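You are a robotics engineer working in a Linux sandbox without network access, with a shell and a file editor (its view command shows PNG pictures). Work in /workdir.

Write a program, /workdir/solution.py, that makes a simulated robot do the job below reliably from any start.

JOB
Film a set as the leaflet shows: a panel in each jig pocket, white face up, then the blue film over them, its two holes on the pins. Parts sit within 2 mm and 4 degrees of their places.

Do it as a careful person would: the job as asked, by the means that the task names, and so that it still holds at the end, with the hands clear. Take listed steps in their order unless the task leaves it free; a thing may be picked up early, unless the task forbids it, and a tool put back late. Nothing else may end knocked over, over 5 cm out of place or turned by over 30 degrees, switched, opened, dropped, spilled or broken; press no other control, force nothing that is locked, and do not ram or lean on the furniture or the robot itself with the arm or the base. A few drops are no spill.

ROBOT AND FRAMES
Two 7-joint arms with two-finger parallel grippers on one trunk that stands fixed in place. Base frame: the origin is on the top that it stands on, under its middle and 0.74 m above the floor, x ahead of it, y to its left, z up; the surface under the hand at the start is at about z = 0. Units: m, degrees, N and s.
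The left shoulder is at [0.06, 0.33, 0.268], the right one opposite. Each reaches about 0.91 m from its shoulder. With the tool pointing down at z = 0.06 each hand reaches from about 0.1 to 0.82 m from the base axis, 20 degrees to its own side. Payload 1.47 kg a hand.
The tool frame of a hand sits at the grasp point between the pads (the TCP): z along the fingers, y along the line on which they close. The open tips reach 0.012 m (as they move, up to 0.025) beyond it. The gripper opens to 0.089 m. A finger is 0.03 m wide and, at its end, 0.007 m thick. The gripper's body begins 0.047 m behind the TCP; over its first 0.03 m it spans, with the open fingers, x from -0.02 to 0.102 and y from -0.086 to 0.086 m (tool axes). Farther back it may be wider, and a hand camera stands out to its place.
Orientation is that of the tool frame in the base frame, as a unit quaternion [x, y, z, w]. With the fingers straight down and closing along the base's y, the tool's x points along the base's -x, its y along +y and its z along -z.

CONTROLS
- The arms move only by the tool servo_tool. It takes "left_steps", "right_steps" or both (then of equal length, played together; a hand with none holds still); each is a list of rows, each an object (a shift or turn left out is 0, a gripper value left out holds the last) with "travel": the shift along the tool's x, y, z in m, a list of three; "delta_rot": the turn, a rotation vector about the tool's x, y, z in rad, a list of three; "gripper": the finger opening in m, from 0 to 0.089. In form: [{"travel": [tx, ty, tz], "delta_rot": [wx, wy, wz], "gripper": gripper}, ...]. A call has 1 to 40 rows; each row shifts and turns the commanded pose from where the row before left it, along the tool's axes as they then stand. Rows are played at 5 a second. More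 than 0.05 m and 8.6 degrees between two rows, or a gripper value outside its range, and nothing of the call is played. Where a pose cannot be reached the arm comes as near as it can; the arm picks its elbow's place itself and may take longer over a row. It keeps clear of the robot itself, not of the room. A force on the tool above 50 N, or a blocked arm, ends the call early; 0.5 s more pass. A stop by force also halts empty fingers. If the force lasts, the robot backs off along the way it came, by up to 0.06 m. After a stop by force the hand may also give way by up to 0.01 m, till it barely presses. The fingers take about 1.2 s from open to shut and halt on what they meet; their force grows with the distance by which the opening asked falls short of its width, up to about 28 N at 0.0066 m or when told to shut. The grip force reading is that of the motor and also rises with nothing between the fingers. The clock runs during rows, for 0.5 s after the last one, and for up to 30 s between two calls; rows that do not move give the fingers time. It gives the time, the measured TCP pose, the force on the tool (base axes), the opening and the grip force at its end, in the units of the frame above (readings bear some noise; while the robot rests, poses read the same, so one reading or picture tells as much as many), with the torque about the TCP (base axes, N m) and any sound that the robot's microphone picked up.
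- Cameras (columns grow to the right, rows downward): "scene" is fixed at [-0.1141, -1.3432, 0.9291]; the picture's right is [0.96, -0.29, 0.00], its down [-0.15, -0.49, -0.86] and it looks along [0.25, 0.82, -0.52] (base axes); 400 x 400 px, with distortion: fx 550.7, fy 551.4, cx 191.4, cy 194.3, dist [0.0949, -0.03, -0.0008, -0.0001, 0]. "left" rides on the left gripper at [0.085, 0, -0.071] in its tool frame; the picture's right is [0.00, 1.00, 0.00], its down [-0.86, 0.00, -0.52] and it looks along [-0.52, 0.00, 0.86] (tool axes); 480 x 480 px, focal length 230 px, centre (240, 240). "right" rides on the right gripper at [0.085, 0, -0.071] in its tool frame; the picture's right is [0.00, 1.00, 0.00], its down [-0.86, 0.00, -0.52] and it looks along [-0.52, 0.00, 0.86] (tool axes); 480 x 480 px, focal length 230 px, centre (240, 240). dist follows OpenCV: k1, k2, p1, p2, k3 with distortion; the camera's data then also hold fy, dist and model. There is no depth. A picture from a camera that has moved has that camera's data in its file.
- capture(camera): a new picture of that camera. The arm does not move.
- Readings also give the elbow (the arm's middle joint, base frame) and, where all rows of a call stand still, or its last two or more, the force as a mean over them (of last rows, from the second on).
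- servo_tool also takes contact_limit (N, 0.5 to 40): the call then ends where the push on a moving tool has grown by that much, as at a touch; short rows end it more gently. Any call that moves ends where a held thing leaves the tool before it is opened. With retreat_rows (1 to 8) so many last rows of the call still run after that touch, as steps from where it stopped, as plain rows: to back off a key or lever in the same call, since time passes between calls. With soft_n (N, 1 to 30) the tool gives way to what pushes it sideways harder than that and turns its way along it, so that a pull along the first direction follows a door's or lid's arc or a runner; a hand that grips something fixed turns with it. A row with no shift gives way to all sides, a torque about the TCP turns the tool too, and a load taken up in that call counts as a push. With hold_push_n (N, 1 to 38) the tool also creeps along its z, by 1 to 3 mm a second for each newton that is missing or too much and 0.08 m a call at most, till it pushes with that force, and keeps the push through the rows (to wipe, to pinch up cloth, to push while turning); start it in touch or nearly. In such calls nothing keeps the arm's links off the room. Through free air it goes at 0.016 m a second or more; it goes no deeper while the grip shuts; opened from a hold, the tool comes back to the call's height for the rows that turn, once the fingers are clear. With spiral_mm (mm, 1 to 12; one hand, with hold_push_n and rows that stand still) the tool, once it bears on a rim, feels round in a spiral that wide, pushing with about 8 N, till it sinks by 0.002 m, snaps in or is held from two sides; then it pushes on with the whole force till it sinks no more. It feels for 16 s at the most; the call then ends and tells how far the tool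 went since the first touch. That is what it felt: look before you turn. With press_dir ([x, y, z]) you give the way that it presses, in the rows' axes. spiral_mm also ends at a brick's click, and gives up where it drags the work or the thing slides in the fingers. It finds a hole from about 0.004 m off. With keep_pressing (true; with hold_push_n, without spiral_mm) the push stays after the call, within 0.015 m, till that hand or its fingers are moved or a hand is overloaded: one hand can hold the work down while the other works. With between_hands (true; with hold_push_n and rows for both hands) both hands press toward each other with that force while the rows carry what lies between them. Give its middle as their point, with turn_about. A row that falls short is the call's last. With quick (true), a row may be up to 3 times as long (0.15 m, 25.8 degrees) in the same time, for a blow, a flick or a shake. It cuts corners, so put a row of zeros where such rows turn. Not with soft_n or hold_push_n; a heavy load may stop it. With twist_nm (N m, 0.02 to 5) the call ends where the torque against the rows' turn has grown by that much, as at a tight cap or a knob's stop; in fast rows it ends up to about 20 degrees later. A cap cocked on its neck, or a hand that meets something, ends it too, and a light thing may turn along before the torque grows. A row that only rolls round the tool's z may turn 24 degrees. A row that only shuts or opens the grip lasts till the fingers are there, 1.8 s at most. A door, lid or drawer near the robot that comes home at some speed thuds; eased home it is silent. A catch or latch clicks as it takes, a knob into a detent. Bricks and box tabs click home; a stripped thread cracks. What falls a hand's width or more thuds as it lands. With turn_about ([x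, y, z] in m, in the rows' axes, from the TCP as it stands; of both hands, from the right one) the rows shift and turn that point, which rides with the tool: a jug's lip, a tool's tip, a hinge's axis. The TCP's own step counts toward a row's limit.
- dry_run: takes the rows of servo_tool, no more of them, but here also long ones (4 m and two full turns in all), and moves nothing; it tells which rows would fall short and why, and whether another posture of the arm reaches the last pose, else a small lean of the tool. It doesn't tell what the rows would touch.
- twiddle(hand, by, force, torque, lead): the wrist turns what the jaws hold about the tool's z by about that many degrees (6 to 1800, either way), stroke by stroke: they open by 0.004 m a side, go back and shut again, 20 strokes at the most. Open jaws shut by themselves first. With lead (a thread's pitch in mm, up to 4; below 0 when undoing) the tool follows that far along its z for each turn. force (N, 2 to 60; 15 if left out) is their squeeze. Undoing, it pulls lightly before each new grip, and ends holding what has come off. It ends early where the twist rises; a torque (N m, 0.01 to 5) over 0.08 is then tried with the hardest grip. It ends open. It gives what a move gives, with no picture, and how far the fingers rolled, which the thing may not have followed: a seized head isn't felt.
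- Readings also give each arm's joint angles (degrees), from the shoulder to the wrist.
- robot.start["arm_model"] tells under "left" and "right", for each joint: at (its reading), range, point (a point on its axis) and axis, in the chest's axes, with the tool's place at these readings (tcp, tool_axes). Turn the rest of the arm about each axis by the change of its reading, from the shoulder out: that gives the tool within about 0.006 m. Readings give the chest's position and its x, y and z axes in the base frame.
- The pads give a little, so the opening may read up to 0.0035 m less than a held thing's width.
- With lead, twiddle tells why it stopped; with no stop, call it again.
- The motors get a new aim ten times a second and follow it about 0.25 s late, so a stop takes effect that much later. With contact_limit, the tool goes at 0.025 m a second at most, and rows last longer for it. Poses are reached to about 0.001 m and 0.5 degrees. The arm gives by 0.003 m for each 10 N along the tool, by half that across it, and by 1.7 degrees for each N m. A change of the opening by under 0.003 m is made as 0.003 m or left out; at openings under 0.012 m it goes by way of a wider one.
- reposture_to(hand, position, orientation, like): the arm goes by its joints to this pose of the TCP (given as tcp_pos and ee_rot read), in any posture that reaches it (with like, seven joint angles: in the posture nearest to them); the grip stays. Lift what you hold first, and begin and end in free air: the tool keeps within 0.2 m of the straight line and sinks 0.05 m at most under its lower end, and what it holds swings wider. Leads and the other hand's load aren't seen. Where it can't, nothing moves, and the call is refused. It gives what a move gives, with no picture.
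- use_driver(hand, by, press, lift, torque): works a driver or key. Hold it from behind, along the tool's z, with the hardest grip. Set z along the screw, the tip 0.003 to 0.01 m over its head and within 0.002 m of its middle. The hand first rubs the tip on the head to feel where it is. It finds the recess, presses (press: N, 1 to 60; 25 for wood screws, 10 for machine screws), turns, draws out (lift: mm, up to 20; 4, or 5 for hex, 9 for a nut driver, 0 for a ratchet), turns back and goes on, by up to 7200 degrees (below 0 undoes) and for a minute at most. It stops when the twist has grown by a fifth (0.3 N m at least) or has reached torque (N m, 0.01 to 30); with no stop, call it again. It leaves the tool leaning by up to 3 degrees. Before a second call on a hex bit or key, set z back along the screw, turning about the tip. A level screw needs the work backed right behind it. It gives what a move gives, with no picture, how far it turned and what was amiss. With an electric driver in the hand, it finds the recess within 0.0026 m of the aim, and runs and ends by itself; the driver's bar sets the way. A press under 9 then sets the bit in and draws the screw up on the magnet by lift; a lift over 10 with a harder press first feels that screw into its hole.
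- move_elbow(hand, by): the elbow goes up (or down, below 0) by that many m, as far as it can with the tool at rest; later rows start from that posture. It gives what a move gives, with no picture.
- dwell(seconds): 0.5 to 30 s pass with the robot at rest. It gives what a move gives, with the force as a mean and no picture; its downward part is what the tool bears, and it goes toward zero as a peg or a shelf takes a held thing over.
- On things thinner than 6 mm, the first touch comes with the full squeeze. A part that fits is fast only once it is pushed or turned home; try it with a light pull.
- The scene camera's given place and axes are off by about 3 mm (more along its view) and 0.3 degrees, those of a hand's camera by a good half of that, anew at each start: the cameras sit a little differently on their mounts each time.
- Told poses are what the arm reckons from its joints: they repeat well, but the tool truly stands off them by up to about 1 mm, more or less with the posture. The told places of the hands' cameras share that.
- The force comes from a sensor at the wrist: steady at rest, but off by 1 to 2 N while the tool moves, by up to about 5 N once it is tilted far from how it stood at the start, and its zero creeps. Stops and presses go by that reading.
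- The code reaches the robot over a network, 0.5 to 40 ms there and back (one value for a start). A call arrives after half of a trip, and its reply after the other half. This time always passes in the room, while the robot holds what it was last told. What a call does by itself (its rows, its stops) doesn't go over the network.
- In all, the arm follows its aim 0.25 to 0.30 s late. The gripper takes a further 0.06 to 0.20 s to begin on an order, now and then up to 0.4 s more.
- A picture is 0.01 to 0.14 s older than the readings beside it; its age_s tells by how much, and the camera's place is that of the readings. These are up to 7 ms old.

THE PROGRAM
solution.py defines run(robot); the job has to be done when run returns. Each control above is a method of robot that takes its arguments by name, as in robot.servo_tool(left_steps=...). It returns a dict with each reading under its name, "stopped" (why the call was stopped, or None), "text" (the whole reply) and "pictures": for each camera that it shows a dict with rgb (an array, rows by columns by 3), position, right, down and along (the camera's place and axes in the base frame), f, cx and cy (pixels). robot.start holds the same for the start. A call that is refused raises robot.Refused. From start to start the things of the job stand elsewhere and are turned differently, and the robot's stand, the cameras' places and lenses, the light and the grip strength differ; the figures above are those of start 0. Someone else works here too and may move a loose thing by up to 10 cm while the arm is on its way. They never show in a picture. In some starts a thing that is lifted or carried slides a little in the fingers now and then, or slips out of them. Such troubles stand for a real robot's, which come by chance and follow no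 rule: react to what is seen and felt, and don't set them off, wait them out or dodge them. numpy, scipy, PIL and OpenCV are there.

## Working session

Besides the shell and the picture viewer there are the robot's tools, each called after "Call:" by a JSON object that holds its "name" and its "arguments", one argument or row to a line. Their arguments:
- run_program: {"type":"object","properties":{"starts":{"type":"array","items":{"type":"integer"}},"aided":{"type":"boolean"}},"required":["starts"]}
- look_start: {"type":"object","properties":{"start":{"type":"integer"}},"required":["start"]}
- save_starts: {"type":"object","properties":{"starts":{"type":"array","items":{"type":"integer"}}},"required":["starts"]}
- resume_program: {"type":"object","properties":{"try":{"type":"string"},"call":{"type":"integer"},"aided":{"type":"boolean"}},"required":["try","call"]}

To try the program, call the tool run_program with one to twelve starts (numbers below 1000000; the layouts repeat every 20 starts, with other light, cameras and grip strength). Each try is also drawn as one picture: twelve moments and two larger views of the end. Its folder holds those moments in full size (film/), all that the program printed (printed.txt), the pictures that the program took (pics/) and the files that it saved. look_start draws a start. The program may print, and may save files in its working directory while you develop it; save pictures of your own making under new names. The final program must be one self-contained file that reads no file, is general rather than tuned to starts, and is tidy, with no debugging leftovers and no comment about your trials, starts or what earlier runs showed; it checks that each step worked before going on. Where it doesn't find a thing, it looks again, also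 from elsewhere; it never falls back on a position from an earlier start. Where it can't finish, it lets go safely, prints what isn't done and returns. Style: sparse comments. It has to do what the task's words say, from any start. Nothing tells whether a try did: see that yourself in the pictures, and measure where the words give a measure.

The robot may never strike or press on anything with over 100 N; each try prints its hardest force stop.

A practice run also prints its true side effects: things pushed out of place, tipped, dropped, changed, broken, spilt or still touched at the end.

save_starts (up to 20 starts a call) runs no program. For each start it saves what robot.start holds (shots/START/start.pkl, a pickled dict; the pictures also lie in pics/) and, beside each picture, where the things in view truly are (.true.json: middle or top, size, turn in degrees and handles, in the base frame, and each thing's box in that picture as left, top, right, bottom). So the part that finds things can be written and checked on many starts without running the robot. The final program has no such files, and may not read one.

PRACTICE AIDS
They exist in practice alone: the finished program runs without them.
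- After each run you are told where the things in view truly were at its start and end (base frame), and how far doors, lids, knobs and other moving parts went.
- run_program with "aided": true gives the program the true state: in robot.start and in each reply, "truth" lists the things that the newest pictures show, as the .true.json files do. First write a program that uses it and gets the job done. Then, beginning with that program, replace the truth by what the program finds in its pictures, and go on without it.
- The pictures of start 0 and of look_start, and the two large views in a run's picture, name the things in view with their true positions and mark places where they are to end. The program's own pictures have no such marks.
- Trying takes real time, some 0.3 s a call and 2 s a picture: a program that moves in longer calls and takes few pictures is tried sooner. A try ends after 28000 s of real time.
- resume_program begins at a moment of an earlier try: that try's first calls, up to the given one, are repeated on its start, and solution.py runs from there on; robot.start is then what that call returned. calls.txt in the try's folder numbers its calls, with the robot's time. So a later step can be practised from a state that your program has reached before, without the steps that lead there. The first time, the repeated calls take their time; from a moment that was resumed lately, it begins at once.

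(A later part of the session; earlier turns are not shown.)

```bash
cd /workdir; ls; wc -l parts/*.py; cat parts/view.py parts/jig.py
```

```text
dev.py
job_e1.py
job_e2.py
job_e3.py
job_e4.py
lib.py
mont.py
parts
pics
runs
shots
solution.py
start0
t1.py
t2.py
t3.py
v
   29 parts/base0.py
   97 parts/film.py
  133 parts/jig.py
  137 parts/motion.py
  144 parts/panels.py
   27 parts/rec.py
  145 parts/view.py
  712 total
"""Lays six light panels into the jig's pockets, then the blue film over them on the jig's pins."""
import cv2
import numpy as np
from scipy.ndimage import gaussian_filter1d
from scipy.optimize import least_squares
from scipy.spatial.transform import Rotation as Rot

UP = np.array([0.0, 0.0, 1.0])
CAMERA_PLACE = np.array([0.085, 0.0, -0.071])
CAMERA_AXES = np.array([[0, 1, 0], [-0.8563, 0, -0.5165], [-0.5165, 0, 0.8563]])


def turn(yaw):
    return Rot.from_euler('z', yaw, degrees=True)


def down(yaw=0.0, pitch=0.0, roll=0.0):
    """Tool orientation with the fingers down; at yaw 0 the camera is on the robot's side."""
    return turn(yaw) * Rot.from_quat([0, 1, 0, 0]) * Rot.from_euler('YX', [pitch, roll], degrees=True)


def wrap(angle, period=360.0):
    return (angle + period / 2) % period - period / 2


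def attitude(pose):
    """A pose is (x, y, z, yaw), with two tilts after that if the thing isn't level."""
    return Rot.from_euler('ZYX', [*pose[3:], 0, 0][:3], degrees=True)


def place(pose, points):
    return attitude(pose).apply(points) + np.asarray(pose[:3])


def pose_of(position, rot):
    return np.concatenate([position, rot.as_euler('ZYX', degrees=True)])


def tip_reach(opening):
    """How far the fingertips stand out beyond the TCP."""
    return np.sqrt(0.0539 ** 2 - (opening / 2 - 0.0095) ** 2) - 0.0287


def box_corners(xs, ys, zs):
    return np.array([[x, y, z] for x in xs for y in ys for z in zs], float)


class View:
    """A hand camera's picture. `mount` is how far the camera truly sits off its told place, in its own axes."""

    def __init__(self, pic, tool, opening, mount):
        self.rgb = np.ascontiguousarray(pic['rgb'][:, :, :3])
        self.grey = self.rgb.min(axis=2).astype(np.float32)
        _, green, blue = cv2.split(cv2.GaussianBlur(self.rgb.astype(np.float32), (0, 0), 0.7))
        self.blue = np.clip((blue - green) / (blue + 10), 0.02, 0.18) / 0.16 - 0.125
        self.f, self.centre = pic['f'], np.array([pic['cx'], pic['cy']]) - 0.5
        self.axes = np.array([pic['right'], pic['down'], pic['along']], float)
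        self.pos = pic['position'] + mount @ self.axes
        self.tcp, self.rot = tool
        self.free = self.unhidden(opening)

    def project(self, points):
        local = (np.asarray(points) - self.pos) @ self.axes.T
        return self.centre + self.f * local[..., :2] / np.maximum(local[..., 2:], 1e-4)

    def ray(self, pixel):
        flat = (np.asarray(pixel, float) - self.centre) / self.f
        return np.concatenate([flat, np.ones_like(flat[..., :1])], axis=-1) @ self.axes

    def on_plane(self, pixel, z):
        ray = self.ray(pixel)
        return self.pos + ray * (z - self.pos[2]) / np.minimum(ray[..., 2:], -1e-3)

    def outline(self, points):
        """Mask of the pixels that the convex hull of some points covers."""
        mask = np.zeros(self.grey.shape, np.uint8)
        hull = cv2.convexHull(np.clip(self.project(points), -5000, 5000).round().astype(np.int32))
        return cv2.fillConvexPoly(mask, hull, 1) > 0

    def unhidden(self, opening):
        half, tip = opening / 2, tip_reach(opening)
        hidden = np.zeros(self.grey.shape, bool)
        hidden[392:] = True
        for side in (-1, 1):
            for ys, zs in (((half - 0.003, half + 0.010), (tip - 0.05, tip + 0.002)),
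                           ((half - 0.003, half + 0.016), (tip - 0.05, tip - 0.015)),
                           ((half - 0.003, half + 0.024), (tip - 0.06, tip - 0.035)),
                           ((half, 0.09), (tip - 0.075, tip - 0.055))):
                part = box_corners((-0.017, 0.018), side * np.array(ys), zs)
                hidden |= self.outline(self.tcp + self.rot.apply(part))
        return (~hidden).astype(np.float32)

    def sample(self, image, points):
        pixels = self.project(points).astype(np.float32)
        return cv2.remap(image, pixels[..., 0], pixels[..., 1], cv2.INTER_LINEAR)


class Grid:
    """A level raster in the base frame: rows run along its x, columns along its y."""

    def __init__(self, pose, half, cell):
        self.pose, self.cell = np.array(pose, float), cell
        self.middle = np.round(np.array(half) / cell)
        rows, cols = np.indices((2 * self.middle + 1).astype(int))
        self.points = self.at(rows.ravel(), cols.ravel()).reshape(*rows.shape, 3)

    def at(self, row, col):
        return place(self.pose, np.stack([row - self.middle[0], col - self.middle[1], 0 * row], axis=-1) * self.cell)


def edge_pixels(view, points, along):
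    """Pixels of points on edges, and the picture's direction across each edge."""
    pixels = view.project(points)
    tangent = view.project(points + along * 0.001) - pixels
    return pixels, tangent[:, ::-1] * [1, -1] / (np.linalg.norm(tangent, axis=1, keepdims=True) + 1e-9)


def find_edges(view, image, points, normals, reach, least, free=None):
    """Seeks a fall in brightness along each normal: which have one, its pixel and its direction there."""
    count = 31
    offsets = np.linspace(-reach, reach, count)
    lines = points[:, None] + normals[:, None] * offsets[None, :, None]
    along = np.cross(normals, UP)[:, None] * 0.0008
    profile = np.mean([view.sample(image, lines + k * along) for k in (-1, 0, 1)], axis=0)
    seen = view.sample(view.free if free is None else free, lines).min(axis=1) > 0.99
    fall = -gaussian_filter1d(profile, 1.5, axis=1, order=1, mode='nearest')
    peak = fall.argmax(axis=1)
    weight = np.maximum(fall - 0.5 * fall.max(axis=1, keepdims=True), 0) + 1e-9
    weight *= np.abs(np.arange(count) - peak[:, None]) <= 6
    found = points + normals * (weight @ offsets / weight.sum(axis=1))[:, None]
    good = seen & (peak > 1) & (peak < count - 2) & (profile[:, :4].mean(axis=1) - profile[:, -4:].mean(axis=1) > least)
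    return good, *edge_pixels(view, found, np.cross(normals, UP))


def rectangle_edges(half_x, half_y, margin, spacing):
    """Points along the four sides of a level rectangle, with their outward normals."""
    points, normals = [], []
    for axis, (out, length) in enumerate(((half_x, half_y), (half_y, half_x))):
        for side in (-1, 1):
            for s in np.linspace(margin - length, length - margin, int(2 * (length - margin) / spacing) + 1):
                point, normal = np.zeros(3), np.zeros(3)
                point[axis], point[1 - axis], normal[axis] = side * out, s, side
                points.append(point)
                normals.append(normal)
    return np.array(points), np.array(normals)


# The jig: x runs away from the robot, z from the table. Each pocket is two lipped blocks.
POCKETS = np.array([[x, y, 0.015] for x in (0.056, 0.0, -0.056) for y in (0.0465, -0.0465)])
PLATE_TOP, FLOOR, LIP = 0.006, 0.012, 0.0144
BLOCK = (0.0225, 0.014)
PANEL_WIDTH, FACE = 0.038, (0.0179, 0.0374)


def jig_edges():
    points, normals, tops = [], [], []
    for pocket in POCKETS:
        for side in (-1, 1):
            p, n = rectangle_edges(*BLOCK, 0.004, 0.004)
            points.append(p + [pocket[0], pocket[1] + side * 2 * BLOCK[1], 0])
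            normals.append(n)
            tops.append(np.where(n[:, 1] == -side, FLOOR, LIP))
    return np.concatenate(points), np.concatenate(normals), np.concatenate(tops)


def match(grid, image, seen, template):
    """Best correlation of a template with the seen part of a raster, and where its middle then lies."""
    def total(values, weights):
        return cv2.filter2D(values * seen, -1, weights.astype(np.float32), borderType=cv2.BORDER_CONSTANT)

    whole = np.ones_like(template)
    count = np.maximum(total(1, whole), 1)
    mean, level = total(image, whole) / count, total(1, template) / count
    spread = (total(image ** 2, whole) / count - mean ** 2) * (total(1, template ** 2) / count - level ** 2)
    score = (total(image, template) / count - mean * level) / np.sqrt(np.maximum(spread, 1e-4)) * count / whole.size
    row, col = np.unravel_index(score.argmax(), score.shape)
    return score[row, col], grid.at(row, col)


def mosaic(views, grid, channel):
    """Mean of a channel of some views on a raster, and where any of them sees it."""
    weights = [(view.sample(view.free, grid.points) > 0.99).astype(np.float32) for view in views]
    total = sum(view.sample(channel(view), grid.points) * w for view, w in zip(views, weights))
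    return total / np.maximum(sum(weights), 1), np.minimum(sum(weights), 1)


def spot_jig(view):
    """Rough pose of the jig from the pattern of its pale blocks, with the score of that pattern."""
    best = (-1, None)
    brightness = np.log(view.rgb[:, :, 2].astype(np.float32) + 20)
    u, v = np.meshgrid(np.arange(-44, 45) * 0.002, np.arange(-48, 49) * 0.002, indexing='ij')
    off_u, off_v = (np.abs(wrap(u, 0.056)), np.abs(np.abs(np.abs(v) - 0.0465) - 0.028))
    template = 1.0 * ((off_u < BLOCK[0]) & (off_v < BLOCK[1]))
    for yaw in sorted(range(-24, 25, 4), key=abs):
        grid = Grid((0.32, -0.03, FLOOR, yaw), (0.3, 0.45), 0.002)
        image, seen = mosaic([view], grid, lambda view: brightness)
        score, middle = match(grid, image, seen, template)
        if score > best[0]:
            best = (score, np.array([middle[0], middle[1], 0.0, yaw]))
    return best


def fit_jig(view, pose, reaches=(0.003, 0.002), hidden=None):
    """The jig's pose as this view has it, or None."""
    points, normals, tops = jig_edges()
    free = view.free if hidden is None else view.free * ~hidden
    pose = np.array(pose, float)
    for reach in reaches:
        outward = turn(pose[3]).apply(normals)
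        facing = ((view.pos - place(pose, points)) * outward).sum(axis=1) > 0
        points[:, 2] = np.where(facing, PLATE_TOP, tops)
        good, pixels, across = find_edges(view, view.grey, place(pose, points), outward, reach, 18, free)
        if min((good & (normals[:, axis] != 0)).sum() for axis in (0, 1)) < 15:
            return None
        fit = least_squares(lambda q: ((view.project(place(q, points[good])) - pixels[good]) * across[good]).sum(axis=1),
                            pose, loss='cauchy', f_scale=0.4, x_scale=[0.001, 0.001, 0.001, 1])
        pose = fit.x
    return pose if np.median(np.abs(fit.fun)) < 0.6 and abs(pose[2]) < 0.008 else None


def spot_panels(view, middle, half):
    """Poses of the white panel faces in a patch of the table."""
    grid = Grid((middle[0], middle[1], POCKETS[0, 2], 0), half, 0.001)
    image, seen = mosaic([view], grid, lambda view: view.grey)
    found = []
    for level in (0.62, 0.8, 0.9):
        white = ((image > level * np.percentile(image[seen > 0], 99)) & (seen > 0)).astype(np.uint8)
        white = cv2.morphologyEx(white, cv2.MORPH_OPEN, np.ones((5, 5), np.uint8))
        for contour in cv2.findContours(white, cv2.RETR_EXTERNAL, cv2.CHAIN_APPROX_SIMPLE)[0]:
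            (col, row), (width, length), angle = cv2.minAreaRect(contour)
            if width > length:
                width, length, angle = length, width, angle + 90
            if 30 < width < 45 and 64 < length < 86 and cv2.contourArea(contour) > 0.85 * width * length:
                pose = np.append(grid.at(row, col), wrap(90 - angle, 180))
                if all(np.linalg.norm(pose[:2] - other[:2]) > 0.02 for other in found):
                    found.append(pose)
    return found


DEBUG = False
def face_edges(view, points, normals, along, reach):
    """The first step down in brightness on the way out over a panel's rim."""
    step, lag = np.linalg.norm(points.mean(axis=0) - view.pos) / view.f / 3, 10
    offsets = np.arange(-reach - lag * step, reach, step)
    lines = points[:, None] + normals[:, None] * offsets[None, :, None]
    profile = np.mean([view.sample(view.grey, lines + k * 3 * step * along[:, None]) for k in (-1, 0, 1)], axis=0) + 1
    margin = profile[:, lag:] / profile[:, :-lag] - 0.89
    first, rows = (margin < 0).argmax(axis=1), np.arange(len(points))
    before, after = margin[rows, first - 1], margin[rows, first]
    found = points + normals * (offsets[lag + first] + step * after / np.maximum(before - after, 1e-6))[:, None]
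    return first > 0, *edge_pixels(view, found, along)


def fit_panel(view, pose, reaches=(0.011, 0.005, 0.003, 0.0015), firm=0.15):
    """Pose of a panel's white face, or None; `firm` weighs the height given, per mm."""
    points, normals = rectangle_edges(*FACE, 0.004, 0.002)
    given = np.array([*pose, 0, 0][:6], float)
    q = np.append(given, 0.0)
    for reach in reaches:
        rot = attitude(q[:6])
        good, pixels, across = face_edges(view, place(q[:6], points), rot.apply(normals), rot.apply(np.cross(normals, UP)), reach)
        if good.sum() < 30:
            return None

        def misfit(q):
            error = view.project(place(q[:6], points[good] + normals[good] * q[6])) - pixels[good]
            return np.concatenate([(error * across[good]).sum(axis=1),
                                   [(q[2] - given[2]) * 1000 * firm, q[6] * 3000], (q[4:6] - given[4:]) * 0.1])

        fit = least_squares(misfit, q, loss='soft_l1' if reach > 0.004 else 'cauchy', f_scale=0.5,
                            x_scale=[0.001, 0.001, 0.001, 1, 1, 1, 0.001])
        q = fit.x
    close = np.zeros(len(points), bool)
    close[good] = np.abs(fit.fun[:-4]) < 0.9
    sides = sorted(close[(normals == side).all(axis=1)].mean() for side in np.unique(normals, axis=0))
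    if DEBUG: print(np.round(sides,2), q[6]*1000)
    middle = view.sample(view.grey, place(q[:6], np.outer(np.linspace(-0.033, 0.033, 12), [0, 1, 0]))[None])
    return q[:6] if sides[0] > 0.15 and sides[1] > 0.4 and middle.min() > 0.62 * middle.max() else None
```

```bash
cd /workdir; cat parts/film.py parts/motion.py parts/rec.py
```

```text
# The film: it has the jig's axes when it lies right, with a tab and a hole at each end.
FILM = (0.080, 0.106)
HOLE = np.array([-0.056, 0.098, 0.0])
RING = 0.006


def end_of(film, side):
    return np.append(place(film, [0, side * FILM[1], 0]), film[3])


def spot_film(views, middle, half):
    """Rough pose of the film, up to half a turn, and how well its shape matches. Glare moves between views."""
    best = (-1, None)
    grid = Grid((middle[0], middle[1], 0.005, 0), (half, half), 0.004)
    seen = [view.sample(view.free, grid.points) > 0.99 for view in views]
    blue = np.max([view.sample(view.blue, grid.points) * free for view, free in zip(views, seen)], axis=0)
    u, v = np.meshgrid(*[np.arange(-38, 39) * 0.004] * 2, indexing='ij')
    for yaw in range(-90, 90, 4):
        cos, sin = np.cos(np.radians(yaw)), np.sin(np.radians(yaw))
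        out = np.maximum(np.abs(cos * u + sin * v) - FILM[0], np.abs(cos * v - sin * u) - FILM[1])
        template = np.where(out < 0, 1.0, -1.0 * (out < 0.02)) / (out < 0).sum()
        score = cv2.filter2D(blue, -1, template, borderType=cv2.BORDER_CONSTANT)
        row, col = np.unravel_index(score.argmax(), score.shape)
        if score[row, col] > best[0]:
            best = (score[row, col], np.append(grid.at(row, col), yaw))
    return best


def fit_outline(views, pose, points, normals, reaches, firm):
    """Fits points of the film's rim to the ends of the blue. Gives the pose and which points agree with it."""
    given, pose = pose[2], np.array(pose, float)
    for reach in reaches:
        edges = [find_edges(view, view.blue, place(pose, points), attitude(pose).apply(normals), reach, 0.3) for view in views]

        def errors(q):
            return [((view.project(place(q, points)) - pixels) * across).sum(axis=1) * good
                    for view, (good, pixels, across) in zip(views, edges)]

        pose = least_squares(lambda q: np.append(errors(q), (q[2] - given) * 1000 * firm), pose,
                             loss='soft_l1' if reach > 0.007 else 'cauchy', x_scale=[0.001, 0.001, 0.001, 1]).x
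    return pose, np.any([good & (np.abs(error) < 2.5) for error, (good, _, _) in zip(errors(pose), edges)], axis=0)


def fit_end(views, end, side):
    """Pose of the foot of one tab, from the film's rim around it, or None."""
    points, normals = rectangle_edges(*FILM, 0.006, 0.003)
    points[:, 1] -= side * FILM[1]
    keep = (np.abs(points[:, 1]) < 0.06) & (np.abs(points[:, 0]) > 0.022)
    pose, agree = fit_outline(views, end, points[keep], normals[keep], (0.016, 0.008, 0.005), 0.1)
    shares = [agree[normals[keep] @ way > 0.5].mean() for way in ([0, side, 0], [1, 0, 0], [-1, 0, 0])]
    if DEBUG: print(np.round(shares, 2))
    return pose if shares[0] > 0.35 and max(shares[1:]) > 0.35 else None


def spot_ring(view, centre, half):
    """Where near a point a pale ring stands out best from blue all round it, and by how much."""
    grid = Grid((*centre, 0), (half + 0.01, half + 0.01), 0.0005)
    image = view.sample(np.log(view.grey + 20), grid.points)
    u, v = np.meshgrid(*[np.arange(-20, 21) * 0.0005] * 2, indexing='ij')
    radius, sector = np.hypot(u, v), (np.arctan2(v, u) // (np.pi / 3)) % 6
    scores = []
    for k in range(6):
        inner, outer = [(radius > low) & (radius < high) & (sector == k) for low, high in ((0.0035, 0.0055), (0.0068, 0.009))]
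        scores.append(cv2.filter2D(image, -1, inner / inner.sum() - outer / outer.sum())[20:-20, 20:-20])
    score = np.sort(scores, axis=0)[:3].mean(axis=0) * (view.sample(view.free, grid.points)[20:-20, 20:-20] > 0.99)
    row, col = np.unravel_index(score.argmax(), score.shape)
    return score[row, col], grid.at(row + 20, col + 20)


def read_film(views, rough):
    """The film's pose, with its holes' side told apart, or None."""
    film, agree = fit_outline(views, rough, *rectangle_edges(*FILM, 0.008, 0.005), (0.016, 0.008, 0.005), 0.3)
    turns = [film + [0, 0, 0, yaw] for yaw in (0, 180)]
    scores = [sum(max(spot_ring(view, place(pose, HOLE * [1, side, 1]), 0.009)[0] for view in views) for side in (1, -1))
              for pose in turns]
    if DEBUG: print(agree.mean(), scores)
    if agree.mean() < 0.4 or abs(scores[0] - scores[1]) < 0.15:
        return None
    film[3] = wrap(turns[int(scores[1] > scores[0])][3])
    return film


def fit_ring(view, centre):
    """Middle of the white ring round one of the film's holes, its depth judged by its size, or None."""
    score, found = spot_ring(view, centre, 0.014)
    angles = np.radians(np.arange(0, 360, 10))
    normals = np.stack([np.cos(angles), np.sin(angles), 0 * angles], axis=1)
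    for reach in (0.002, 0.0015):
        good, pixels, across = find_edges(view, view.grey, found + RING * normals, normals, reach, 15)
        if score < 0.15 or good.sum() < 18:
            return None
        fit = least_squares(lambda q: np.append(((view.project(q + RING * normals[good]) - pixels[good]) * across[good]).sum(axis=1),
                                                (q[2] - centre[2]) * 100), found, loss='cauchy', f_scale=0.3, x_scale=0.001)
        found = fit.x
    return found if np.median(np.abs(fit.fun)) < 0.5 else None


SHOULDER = {'left': np.array([0.06, 0.33]), 'right': np.array([0.06, -0.33])}
SIDE = {'left': 1, 'right': -1}
CLEAR = 0.31  # a hand this high passes over everything on the table


def polar(hand, position):
    dx, dy = position[:2] - SHOULDER[hand]
    return np.hypot(dx, dy), np.degrees(np.arctan2(dy, dx))


def heading(rot):
    across = rot.apply([0, 1, 0])
    return np.degrees(np.arctan2(-across[0], across[1]))


def wrist(hand, position, yaw, near=0.0):
    """About what the last joint reads with the elbow up; past its range the elbow has to swing out."""
    return near + wrap(SIDE[hand] * (yaw - polar(hand, position)[1]) - 180 - near)


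class Arms:
    """Moves the hands in the base frame, keeping track of the pose that each was last told."""

    def __init__(self, robot):
        self.robot, self.state = robot, robot.start
        self.aim = {hand: self.pose(hand) for hand in SIDE}
        self.mount = {hand: np.zeros(3) for hand in SIDE}
        self.fence = 0.3

    def pose(self, hand):
        return np.array(self.state[hand + '_tcp_pos']), Rot.from_quat(self.state[hand + '_ee_rot'])

    def force(self, hand):
        return np.array(self.state[hand + '_force'])

    def opening(self, hand):
        return self.state[hand + '_gripper_width']

    def look(self, hand):
        return View(self.robot.capture(camera=hand)['pictures'][hand], self.pose(hand), self.opening(hand), self.mount[hand])

    def look_down(self, hand, spot, height, yaw, pitch=0):
        """A picture from that height which has the spot well clear of the fingers."""
        rot = down(yaw, pitch)
        ray = rot.apply(np.array([0, -0.3, 1]) @ CAMERA_AXES)
        self.swing(hand, np.array([spot[0], spot[1], 0]) + ray * height / ray[2] - rot.apply(CAMERA_PLACE), rot)
        return self.look(hand)

    def rows(self, hand, path):
        rows, (position, rot) = [], self.aim[hand]
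        for next_position, next_rot in path:
            rows.append({'travel': rot.inv().apply(next_position - position).tolist(),
                         'delta_rot': (rot.inv() * next_rot).as_rotvec().tolist()})
            position, rot = next_position, next_rot
        return rows

    def play(self, paths, **options):
        """Follows a list of close poses for one hand or both. False if a call was stopped."""
        for first in range(0, len(next(iter(paths.values()))), 40):
            parts = {hand: path[first:first + 40] for hand, path in paths.items()}
            steps = {hand + '_steps': self.rows(hand, part) for hand, part in parts.items()}
            self.state = self.robot.servo_tool(**steps, **options)
            for hand, part in parts.items():
                self.update_aim(hand, *part[-1])
            if self.state['stopped']:
                return False
        return True

    def update_aim(self, hand, position, rot):
        now, now_rot = self.pose(hand)
        loaded = np.linalg.norm(self.force(hand)) > 2.5
        if self.state['stopped'] or np.linalg.norm(now - position) > (0.01 if loaded else 0.004):
            self.aim[hand] = now, now_rot
        else:
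            gain = 0.0 if loaded else 0.5
            self.aim[hand] = position + gain * (now - position), rot * Rot.from_rotvec(gain * (rot.inv() * now_rot).as_rotvec())

    def line(self, goals, step=0.04, **options):
        """Moves one hand or both straight to (position, orientation)."""
        spans = {hand: (np.asarray(position) - self.aim[hand][0], (self.aim[hand][1].inv() * rot).as_rotvec())
                 for hand, (position, rot) in goals.items()}
        count = int(max(max(np.linalg.norm(shift) / step, np.linalg.norm(spin) / 0.13) for shift, spin in spans.values())) + 1
        return self.play({hand: [(self.aim[hand][0] + shift * t, self.aim[hand][1] * Rot.from_rotvec(spin * t))
                                 for t in np.arange(1, count + 1) / count]
                          for hand, (shift, spin) in spans.items()}, **options)

    def go(self, hand, position, rot, step=0.04, **options):
        return self.line({hand: (position, rot)}, step, **options)

    def shift(self, hand, by, step=0.04, **options):
        return self.go(hand, self.aim[hand][0] + by, self.aim[hand][1], step, **options)

    def rise(self, hand, height):
        if self.aim[hand][0][2] < height - 0.003:
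            self.shift(hand, UP * (height - self.aim[hand][0][2]))

    def swing(self, hand, position, rot, step=0.04, near=None):
        """Moves round the shoulder and behind the fence, turning the way that the wrist has room for."""
        start, start_rot = self.aim[hand]
        joint = wrist(hand, start, heading(start_rot), self.state[hand + '_joint angles'][6])
        goal = wrist(hand, position, heading(rot), joint if near is None else near)
        if near is None and abs(goal) > 190:
            goal = wrap(goal)
        (r0, a0), (r1, a1) = polar(hand, start), polar(hand, position)
        spin = a1 - a0 + SIDE[hand] * (goal - joint)
        lean = (start_rot.inv() * turn(-spin) * rot).as_rotvec()
        t = np.linspace(0, 1, 400)[:, None]
        angle = np.radians(a0 + t * (a1 - a0))
        radius = np.minimum(r0 + t * (r1 - r0), (max(self.fence, start[0], position[0]) - 0.06) / np.maximum(np.cos(angle), 0.01))
        points = np.hstack([SHOULDER[hand] + radius * np.hstack([np.cos(angle), np.sin(angle)]), start[2] + t * (position[2] - start[2])])
        effort = np.maximum(np.linalg.norm(np.diff(points, axis=0), axis=1) / step,
                            (np.radians(abs(spin)) + np.linalg.norm(lean)) / 399 / (3.2 * step)).cumsum()
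        count = int(effort[-1]) + 1
        picks = np.minimum(np.searchsorted(effort, effort[-1] * np.arange(1, count + 1) / count) + 1, 399)
        return self.play({hand: [(points[i], turn(spin * t[i, 0]) * start_rot * Rot.from_rotvec(lean * t[i, 0])) for i in picks]})

    def settle(self, goals, within=0.0004, tries=5):
        """Repeats a move until the joints, which go in small jumps, leave the tools close to their poses."""
        for _ in range(tries):
            self.line(goals)
            if all(np.linalg.norm((self.pose(hand)[0] - position)[:2]) <= within for hand, (position, _) in goals.items()):
                break

    def grip(self, openings):
        self.state = self.robot.servo_tool(**{hand + '_steps': [{'gripper': width}, {}] for hand, width in openings.items()})

    def park(self, hand):
        self.rise(hand, CLEAR if self.aim[hand][0][0] > self.fence else 0.15)
        position = np.array([0.27, 0.45 * SIDE[hand], CLEAR + 0.02])
        self.swing(hand, position, down(SIDE[hand] * 90))
        try:
            self.state = self.robot.move_elbow(hand=hand, by=0.3)
        except self.robot.Refused:
            pass
        self.aim[hand] = self.pose(hand)


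import pickle, sys
_count = [0]
def _rec(self, hand):
    reply = self.robot.capture(camera=hand)
    pic = reply['pictures'][hand]
    f = sys._getframe(1)
    if f.f_code.co_name == 'look_down': f = f.f_back
    name = f'v{_count[0]:03d}_{hand}_{f.f_code.co_name}'
    _count[0] += 1
    pickle.dump((pic, self.opening(hand), self.mount[hand].copy(), self.pose(hand)), open(name + '.pkl', 'wb'))
    print('  [view]', name, 't=%.0f' % self.state['clock'])
    return View(pic, self.pose(hand), self.opening(hand), self.mount[hand])
Arms.look = _rec
_play = Arms.play
def _p(self, paths, **options):
    ok = _play(self, paths, **options)
    for hand, path in paths.items():
        err = np.linalg.norm(self.pose(hand)[0] - path[-1][0]); rerr = np.degrees((self.pose(hand)[1].inv() * path[-1][1]).magnitude())
        if (not ok and 'contact_limit' not in options) or (ok and (err > 0.004 or rerr > 2)):
            print('  [short]', hand, mm(path[-1][0]), round(err * 1000, 1), round(rerr, 1), self.state['stopped'], self.state[hand + '_joint angles'])
    return ok
Arms.play = _p
np.set_printoptions(suppress=True, precision=2, linewidth=200)
def mm(p): return None if p is None else np.array(p) * ([1000, 1000, 1000, 1, 1, 1][:len(p)])
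log = print
```

```bash
cd /workdir; cat parts/panels.py job_e3.py dev.py mont.py
```

```text
class Unfinished(Exception):
    """The job can't be carried on."""


def grip_on(panel):
    """Tool pose on a panel's long edges, tilted so that only the fingers' corners, which fit a pocket's gap, dip."""
    rot = attitude(panel) * down(90, 20)
    return place(panel, [0, 0.006, -0.0065]) - rot.apply([-0.015, 0, tip_reach(PANEL_WIDTH)]), rot


def sits_in(panel, jig, pocket):
    off = np.abs(attitude(jig).inv().apply(panel[:3] - place(jig, pocket)))
    return off[:2].max() < 0.001 and abs(wrap(panel[3] - jig[3], 180)) < 1.5 and np.abs(panel[4:]).max() < 3


class Panels:
    """The left hand's work: a panel into each pocket."""

    def __init__(self, arms, jig):
        self.arms, self.jig = arms, jig

    def fill(self):
        seated, loose = [], []
        for _ in range(24):
            if not loose:
                seated, loose = self.survey()
                log('seated', seated, [mm(p) for p in loose])
            if all(seated):
                return
            if not loose:
                break
            index = seated.index(False)
            spot = place(self.jig, POCKETS[index])
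            loose.sort(key=lambda p: np.linalg.norm((p[:2] - spot[:2]) * [2, 1]) - (np.abs(p[:2] - self.jig[:2]).max() < 0.15))
            held = self.take(loose.pop(0))
            seated[index] = held is not None and self.seat(held, POCKETS[index])
            if not seated[index] or all(seated):
                loose = []
                seated[index] = False
        raise Unfinished(f'{seated.count(False)} of the pockets have no panel seated, and the film is not on')

    def survey(self):
        """Which pockets are filled, and where the other panels lie."""
        arms = self.arms
        arms.rise('left', 0.08)
        view = arms.look_down('left', self.jig, 0.21, 90, 10)
        jig = self.seen_jig(view)
        fits = [fit_panel(view, np.append(place(jig, pocket), jig[3])) for pocket in POCKETS]
        seated = [bool(fit is not None and sits_in(fit, jig, pocket)) for fit, pocket in zip(fits, POCKETS)]
        taken = [fit for fit, good in zip(fits, seated) if good]
        loose = []

        def note(panels):
            for panel in panels:
                if panel is not None and all(np.linalg.norm(panel[:2] - other[:2]) > 0.015 for other in taken + loose):
                    loose.append(panel)

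        note(fits + spot_panels(view, jig, (0.14, 0.16)))
        for offset, yaw in (((0, 0.26), 90), ((0, 0.12), 45), ((0, 0.38), 90), ((-0.1, 0.1), 135), ((0, -0.12), 90)):
            if len(taken) + len(loose) >= len(POCKETS):
                break
            spot = self.jig[:2] + offset
            note(spot_panels(arms.look_down('left', spot, 0.39, yaw), spot, (0.24, 0.24)))
        return seated, loose

    def seen_jig(self, view, hidden=None):
        fit = fit_jig(view, self.jig, hidden=hidden)
        return fit if fit is not None and np.linalg.norm(fit[:2] - self.jig[:2]) < 0.003 else self.jig

    def holds(self):
        return abs(self.arms.opening('left') - PANEL_WIDTH) < 0.0025 and self.arms.state['left_gripper_force'] > 4

    def let_go(self):
        self.arms.grip({'left': 0.047})
        self.arms.shift('left', UP * 0.028, 0.015)

    def take(self, panel):
        """Lifts a panel. Gives its pose in the tool's frame, or None."""
        arms = self.arms
        if abs(arms.opening('left') - 0.047) > 0.003:
            arms.grip({'left': 0.047})
        for _ in range(3):
            position, rot = grip_on(panel[:4])
            position[2] = max(position[2], 0.037) + 0.026
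            if arms.aim['left'][0][2] > 0.12:
                arms.swing('left', position + UP * 0.04, rot)
            arms.go('left', position, rot)
            view = arms.look('left')
            guesses = [panel] + [p for p in spot_panels(view, panel, (0.07, 0.08)) if np.linalg.norm(p[:2] - panel[:2]) < 0.025]
            fit = next((fit for fit in (fit_panel(view, guess, firm=0.05) for guess in guesses) if fit is not None), None)
            log('panel', mm(panel), '->', mm(fit))
            if fit is None:
                return None
            steady = np.linalg.norm(fit[:3] - panel[:3]) < 0.007 and abs(fit[3] - panel[3]) < 5
            panel = fit if np.abs(fit[4:]).max() > 2.5 else fit[:4]
            if steady:
                break
        position, rot = grip_on(panel)
        arms.go('left', position + UP * 0.011, rot)
        arms.go('left', position, rot, 0.001, contact_limit=2.5)
        log('  down', mm(arms.pose('left')[0] - position), arms.force('left'))
        if arms.pose('left')[0][2] - position[2] < 0.0055:
            arms.grip({'left': PANEL_WIDTH - 0.004})
        if not self.holds():
            self.let_go()
            return None
        position, rot = arms.pose('left')
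        held = pose_of(rot.inv().apply(panel[:3] - position), rot.inv() * attitude(panel))
        arms.shift('left', UP * (max(0.042, panel[2] + 0.012) - panel[2]), 0.012)
        return held

    def seat(self, held, pocket):
        """Carries the held panel over a pocket, lowers it till it touches and lets go. True if it then sits."""
        arms, jig = self.arms, self.jig
        for height in (0.027, 0.006, 0.006, 0.006):
            rot = attitude(jig) * attitude(held).inv()
            position = place(jig, pocket) - rot.apply(held[:3])
            if self.holds():
                arms.settle({'left': (position + UP * height, rot)}, 0.0005, 1 if height > 0.01 else 4)
            if not self.holds():
                log('  LOST')
                self.let_go()
                return False
            view = arms.look('left')
            panel = fit_panel(view, pose_of(view.tcp + view.rot.apply(held[:3]), view.rot * attitude(held)), firm=0.3)
            if panel is None:
                log('  no fit in hand')
                continue
            jig = self.seen_jig(view, view.outline(place(panel, box_corners((-0.022, 0.022), (-0.042, 0.042), (0, -0.003)))))
            held = pose_of(view.rot.inv().apply(panel[:3] - view.tcp), view.rot.inv() * attitude(panel))
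            off = panel[:2] - place(jig, pocket)[:2]
            log('  held', mm(held), 'off', mm(off), panel[3:] , 'jig', mm(jig))
            if height < 0.01 and np.abs(off).max() < 0.0007 and abs(panel[3] - jig[3]) < 0.7:
                break
        arms.go('left', position - UP * 0.003, rot, 0.0005, contact_limit=2.0)
        log('  touch', mm(arms.pose('left')[0] - position))
        self.let_go()
        view = arms.look('left')
        jig = self.seen_jig(view)
        panel = fit_panel(view, np.append(place(jig, pocket), jig[3]))
        log('  placed', None if panel is None else (mm(panel[:3] - place(jig, pocket)), panel[3:]))
        return bool(panel is not None and sits_in(panel, jig, pocket))


def find_jig(arms):
    for spot, yaw in (((0.32, -0.03), 0), ((0.32, -0.15), 45), ((0.32, 0.1), 45)):
        score, jig = spot_jig(arms.look_down('left', spot, 0.42, yaw, 15))
        log('jig', score, mm(jig))
        if score > 0.3:
            return jig
    raise Unfinished('the jig was not found')


def calibrate(arms, hand, jig, yaws):
    """Sets a camera's mount from views of the jig at different turns of the hand, and gives the jig's pose."""
    axes, fits = [], []
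    for yaw in yaws:
        view = arms.look_down(hand, jig[:2] + [0.02, 0], 0.18, yaw, 15)
        fit = fit_jig(view, jig, (0.007, 0.004, 0.002))
        log('cal', mm(fit))
        if fit is not None:
            axes.append(view.axes)
            fits.append(fit)
    if len(fits) < 2:
        raise Unfinished('the jig is not clearly seen')
    terms = np.concatenate([np.hstack([np.eye(3)[:, :2], -a.T]) for a in axes])
    solution = np.linalg.lstsq(terms, np.concatenate([fit[:3] for fit in fits]), rcond=None)[0]
    arms.mount[hand] += solution[2:]
    log('mount', mm(solution[2:]), mm(solution[:2]))
    return np.array([*solution[:2], 0, np.mean([fit[3] for fit in fits])])


def run(robot):
    arms = Arms(robot)
    try:
        for hand in SIDE:
            arms.rise(hand, CLEAR + 0.02)
        for hand in SIDE:
            arms.park(hand)
        log(arms.state['left_joint angles'], arms.state['right_joint angles'])
        for spot, yaw in (((0.45, -0.48), -90), ((0.1, -0.58), -180), ((0.25, -0.2), -45)):
            arms.look_down('right', spot, 0.42, yaw, 10)
        arms.park('right')
        jig = find_jig(arms)
        arms.fence = jig[0] + 0.03
        jig = calibrate(arms, 'left', jig, (0, 90))
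        Panels(arms, jig).fill()
        arms.park('left')
    except Unfinished as reason:
        print('Not done:', reason)
import pickle,cv2,glob,numpy as np,json
from mont import mont
def L(run,n):
    return pickle.load(open(f'runs/{run}/{n}.pkl','rb'))[0]
def proj(pic,P):
    d=np.asarray(P,float)-pic['position']
    z=d@pic['along']
    return np.stack([pic['cx']+pic['f']*(d@pic['right'])/z,pic['cy']+pic['f']*(d@pic['down'])/z],-1)
def ortho(pic,x0,x1,y0,y1,z,res,grid=0.01):
    xs=np.arange(x1,x0,-res); ys=np.arange(y1,y0,-res)
    X,Y=np.meshgrid(xs,ys,indexing='ij')
    uv=proj(pic,np.stack([X,Y,np.full_like(X,z)],-1)).astype(np.float32)
    im=cv2.remap(np.ascontiguousarray(pic['rgb'][:,:,::-1]),uv[...,0]-.5,uv[...,1]-.5,cv2.INTER_CUBIC)
    if grid:
        for x in np.arange(np.ceil(x0/grid)*grid,x1,grid):
            r=int(round((x1-x)/res)); cv2.line(im,(0,r),(12,r),(0,255,255),1); cv2.putText(im,f'{x*1000:.0f}',(14,r+4),0,.35,(0,255,255))
            for y in np.arange(np.ceil(y0/grid)*grid,y1,grid):
                c=int(round((y1-y)/res)); im[max(r-1,0):r+1,max(c-1,0):c+1]=(0,0,255)
        for y in np.arange(np.ceil(y0/grid)*grid,y1,grid):
            c=int(round((y1-y)/res)); cv2.line(im,(c,0),(c,12),(0,255,255),1); cv2.putText(im,f'{y*1000:.0f}',(c-10,24),0,.35,(0,255,255))
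    return im
from lib import *
np.set_printoptions(suppress=True, precision=2, linewidth=200)
def V(run,n,m=None):
    d=glob.glob(f'runs/{run:03d}_*')[0] if isinstance(run,int) else 'runs/'+run
    t=pickle.load(open(glob.glob(f'{d}/v{n:03d}*.pkl')[0],'rb'))
    R=Rot.from_matrix(np.array([t[0]['right'],t[0]['down'],t[0]['along']]).T@CAMERA_AXES)
    return View(t[0],t[3] if len(t)>3 else (t[0]['position']-R.apply(CAMERA_PLACE),R),t[1],m if m is not None else t[2] if len(t)>2 else np.zeros(3))
def mm(p): return None if p is None else np.array(p) * ([1000, 1000, 1000, 1,1,1][:len(p)])
JIG={0:(.35,-.17),1:(.35,-.02),2:(.35,-.07),3:(.35,-.17),4:(.35,.13),5:(.35,-.17),6:(.35,-.02),7:(.35,.13),8:(.3,-.22),9:(.3,-.07),10:(.3,-.12),11:(.35,.03),12:(.35,-.17),13:(.35,.03),14:(.25,-.02),15:(.35,-.07),16:(.35,.03),17:(.3,-.12),18:(.35,-.17),19:(.25,-.07)}
def film_truth(s):
    t=[t for t in json.load(open(f'shots/{s%20}/pics/000_scene.true.json'))['things'] if t['name']=='blue tabbed film'][0]
    return np.array([t['centre'][0],t['centre'][1],0,wrap(t['yaw']+90)])
def SV(s,n): return V(f'{11 if s<30 else 12:03d}_start{s}',n)
import cv2, numpy as np, sys
def mont(files, cols, out, scale=1.0):
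    ims=[cv2.imread(f) if isinstance(f,str) else f for f in files]
    h=max(i.shape[0] for i in ims); w=max(i.shape[1] for i in ims)
    rows=(len(ims)+cols-1)//cols
    M=np.zeros((rows*h,cols*w,3),np.uint8)
    for k,i in enumerate(ims):
        M[k//cols*h:k//cols*h+i.shape[0],k%cols*w:k%cols*w+i.shape[1]]=i
    if scale!=1: M=cv2.resize(M,None,fx=scale,fy=scale,interpolation=cv2.INTER_CUBIC if scale>1 else cv2.INTER_AREA)
    cv2.imwrite(out,M)
if __name__=='__main__':
    mont(sys.argv[4:],int(sys.argv[2]),sys.argv[1],float(sys.argv[3]))
```

View /workdir/start0/pics/000_scene.png

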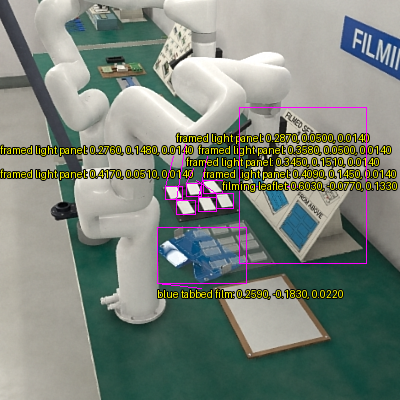

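```bash
cd /workdir; ls runs; ls v; cat shots/1/pics/000_scene.true.json | head -c 3500; echo; cat job_e2.py; cat job_e4.py
```

```text
002_start6
003_start6
004_start6
005_start6
006_start6
007_start6
008_start6
009_start6
010_start14
010_start6
011_start20
011_start21
011_start22
011_start23
011_start24
011_start25
011_start26
011_start27
011_start28
011_start29
012_start30
012_start31
012_start32
012_start33
012_start34
012_start35
012_start36
012_start37
012_start38
012_start39
a.png
b.png
c.png
{"time_s": 0.0, "things": [{"name": "framed light panel", "centre": [0.424, 0.295, 0.014], "size": [0.077, 0.038, 0.003], "yaw": -95.0, "tilt": 0, "foot_top_z": [0.012, 0.015], "box": [63, 237, 92, 262]}, {"name": "framed light panel", "centre": [0.417, 0.199, 0.014], "size": [0.077, 0.038, 0.003], "yaw": -90.0, "tilt": 0, "foot_top_z": [0.012, 0.015], "box": [90, 216, 115, 240]}, {"name": "framed light panel", "centre": [0.349, 0.302, 0.014], "size": [0.077, 0.038, 0.003], "yaw": -92.0, "tilt": 0, "foot_top_z": [0.012, 0.015], "box": [79, 251, 107, 277]}, {"name": "framed light panel", "centre": [0.351, 0.198, 0.014], "size": [0.077, 0.038, 0.003], "yaw": -93.0, "tilt": 0, "foot_top_z": [0.012, 0.015], "box": [105, 226, 130, 250]}, {"name": "framed light panel", "centre": [0.285, 0.297, 0.014], "size": [0.077, 0.038, 0.003], "yaw": -86.0, "tilt": 0, "foot_top_z": [0.012, 0.015], "box": [97, 261, 124, 289]}, {"name": "framed light panel", "centre": [0.282, 0.197, 0.014], "size": [0.077, 0.038, 0.003], "yaw": -90.0, "tilt": 0, "foot_top_z": [0.012, 0.015], "box": [121, 237, 147, 262]}, {"name": "blue tabbed film", "centre": [0.216, -0.538, 0.013], "size": [0.212, 0.16, 0.026], "yaw": 99.0, "tilt": 0, "foot_top_z": [0.0, 0.026], "box": [236, 107, 271, 149]}, {"name": "filming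 leaflet", "centre": [0.592, -0.114, 0.133], "size": [0.42, 0.193, 0.265], "yaw": -97.0, "tilt": 0, "foot_top_z": [0.0, 0.265], "box": [46, 57, 182, 195]}]}

def tool_for(centre, yaw, pitch, sink):
    rot = down(yaw, pitch)
    corner = np.array(centre) + turn(yaw).apply([0.006 if pitch > 5 else 0.015, 0, -sink])
    return corner - rot.apply([-0.015, 0, tip_reach(0.038)]), rot

def truth(robot, h):
    r = robot.capture(camera=h)
    return [(t['centre'], t['yaw'], t['tilt'], t['foot_top_z']) for t in r['truth'] if 'panel' in t['name']]

def near(robot, h, c):
    return min(truth(robot, h), key=lambda t: np.linalg.norm(np.array(t[0])[:2] - c[:2]))

def run(robot):
    a = Arms(robot); h = 'left'
    a.go('right', [0.3, -0.4, 0.3], down())
    def pick(c, yaw, pitch=20, sink=0.0065, w=0.034, press=0.0):
        p, R = tool_for(c, yaw, pitch, sink)
        a.go(h, p + UP * 0.03, R)
        a.grip({h: 0.048})
        a.settle(h, p + UP * 0.008, R)
        a.go(h, p, R, step=0.0005, contact_limit=2.0)
        if press:
            a.go(h, a.aim[h][0] - UP * press, R, step=0.0005)
        q = a.pose(h)[0]
        print(' down', mm(q - p), a.force(h))
        a.grip({h: w}); print(' grip', a.opening(h), a.state[h + '_gripper_force'], a.force(h))
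        a.go(h, q + UP * 0.03, R, step=0.01); print(' up', a.opening(h), a.state[h + '_gripper_force'], a.state['stopped'], near(robot, h, c))
        return q - p, a.opening(h) > 0.036
    def put(c, yaw, pitch, sink):
        p, R = tool_for(c, yaw, pitch, sink)
        a.go(h, np.array([p[0], p[1], a.aim[h][0][2]]), R)
        a.settle(h, p + UP * 0.008, R)
        a.go(h, p - UP * 0.003, R, step=0.0005, contact_limit=2.0)
        print(' put', mm(a.pose(h)[0] - p))
        a.grip({h: 0.046})
        a.go(h, p + UP * 0.035, R)
        t = near(robot, h, c); print(' lies', t)
        return t
    pick(np.array([0.357, 0.198, 0.015]), 88)
    t = ([0.35, 0.0265, 0], 0)
    for dx, dy, dyaw in ((1, 0, 0), (1.5, 0, 0), (2, 0, 0), (0, 1.5, 0), (0, 2.5, 0), (0, 0, 2), (1, -1, -1)):
        print('drop', dx, dy, dyaw)
        t = put(np.array([0.35 + dx / 1000, 0.0265 + dy / 1000, 0.015]), 90 + dyaw, 20, 0.0065)
        a.look(h)
        pick(np.array([t[0][0], t[0][1], t[0][2] + 0.001]), t[1] + 180)
    t = put(np.array([0.21, 0.1, 0.003]), 90, 20, 0.0065)
    for pitch, press, w in ((20, 0, 0.034), (10, 0, 0.034), (0, 0, 0.034), (0, 0.001, 0.034), (20, 0.001, 0.034), (0, 0.002, 0.036)):
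        print('table', pitch, press, w)
        _, ok = pick(np.array([t[0][0], t[0][1], 0.003]), t[1] % 180, pitch, 0.005, w, press)
        a.look(h)
        if ok: t = put(np.array([0.21, 0.1, 0.003]), 90, pitch, 0.003)
        else:
            a.grip({h: 0.048}); t = near(robot, h, np.array([0.21, 0.1])); print(' lies', t)
    # pins
    a.go(h, [0.25, 0.1, 0.1], down(0))
    a.grip({h: 0.0})
    a.go(h, [0.294, 0.077, 0.07], down(0))
    a.go(h, [0.294, 0.077, 0.045], down(0), step=0.0005, contact_limit=2.0)
    print('pin tip', a.pose(h)[0][2] - tip_reach(0), a.state['stopped'])
    a.go(h, [0.294, 0.077, 0.07], down(0))
    for x, y, z in ((0.35, 0.086, 0.07), (0.35, 0.086, 0.05), (0.30, 0.10, 0.065), (0.24, 0.11, 0.06), (0.22, 0.10, 0.045)):
        a.go(h, [x, y, 0.075], down(0)); a.go(h, [x, y, z], down(0)); a.look(h); a.go(h, [x, y, 0.075], down(0))
    a.go(h, [0.25, 0.1, 0.2], down())

def run(robot):
    arms = Arms(robot)
    for hand in SIDE:
        arms.rise(hand, CLEAR + 0.02)
    for hand in SIDE:
        arms.park(hand)
    for spot, yaw in (((0.42, -0.42), -90), ((0.1, -0.56), -180), ((0.25, -0.2), -45)):
        arms.look_down('right', spot, 0.42, yaw, 15)
    arms.park('right')
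    arms.look_down('left', (0.32, -0.03), 0.42, 0, 15)
```

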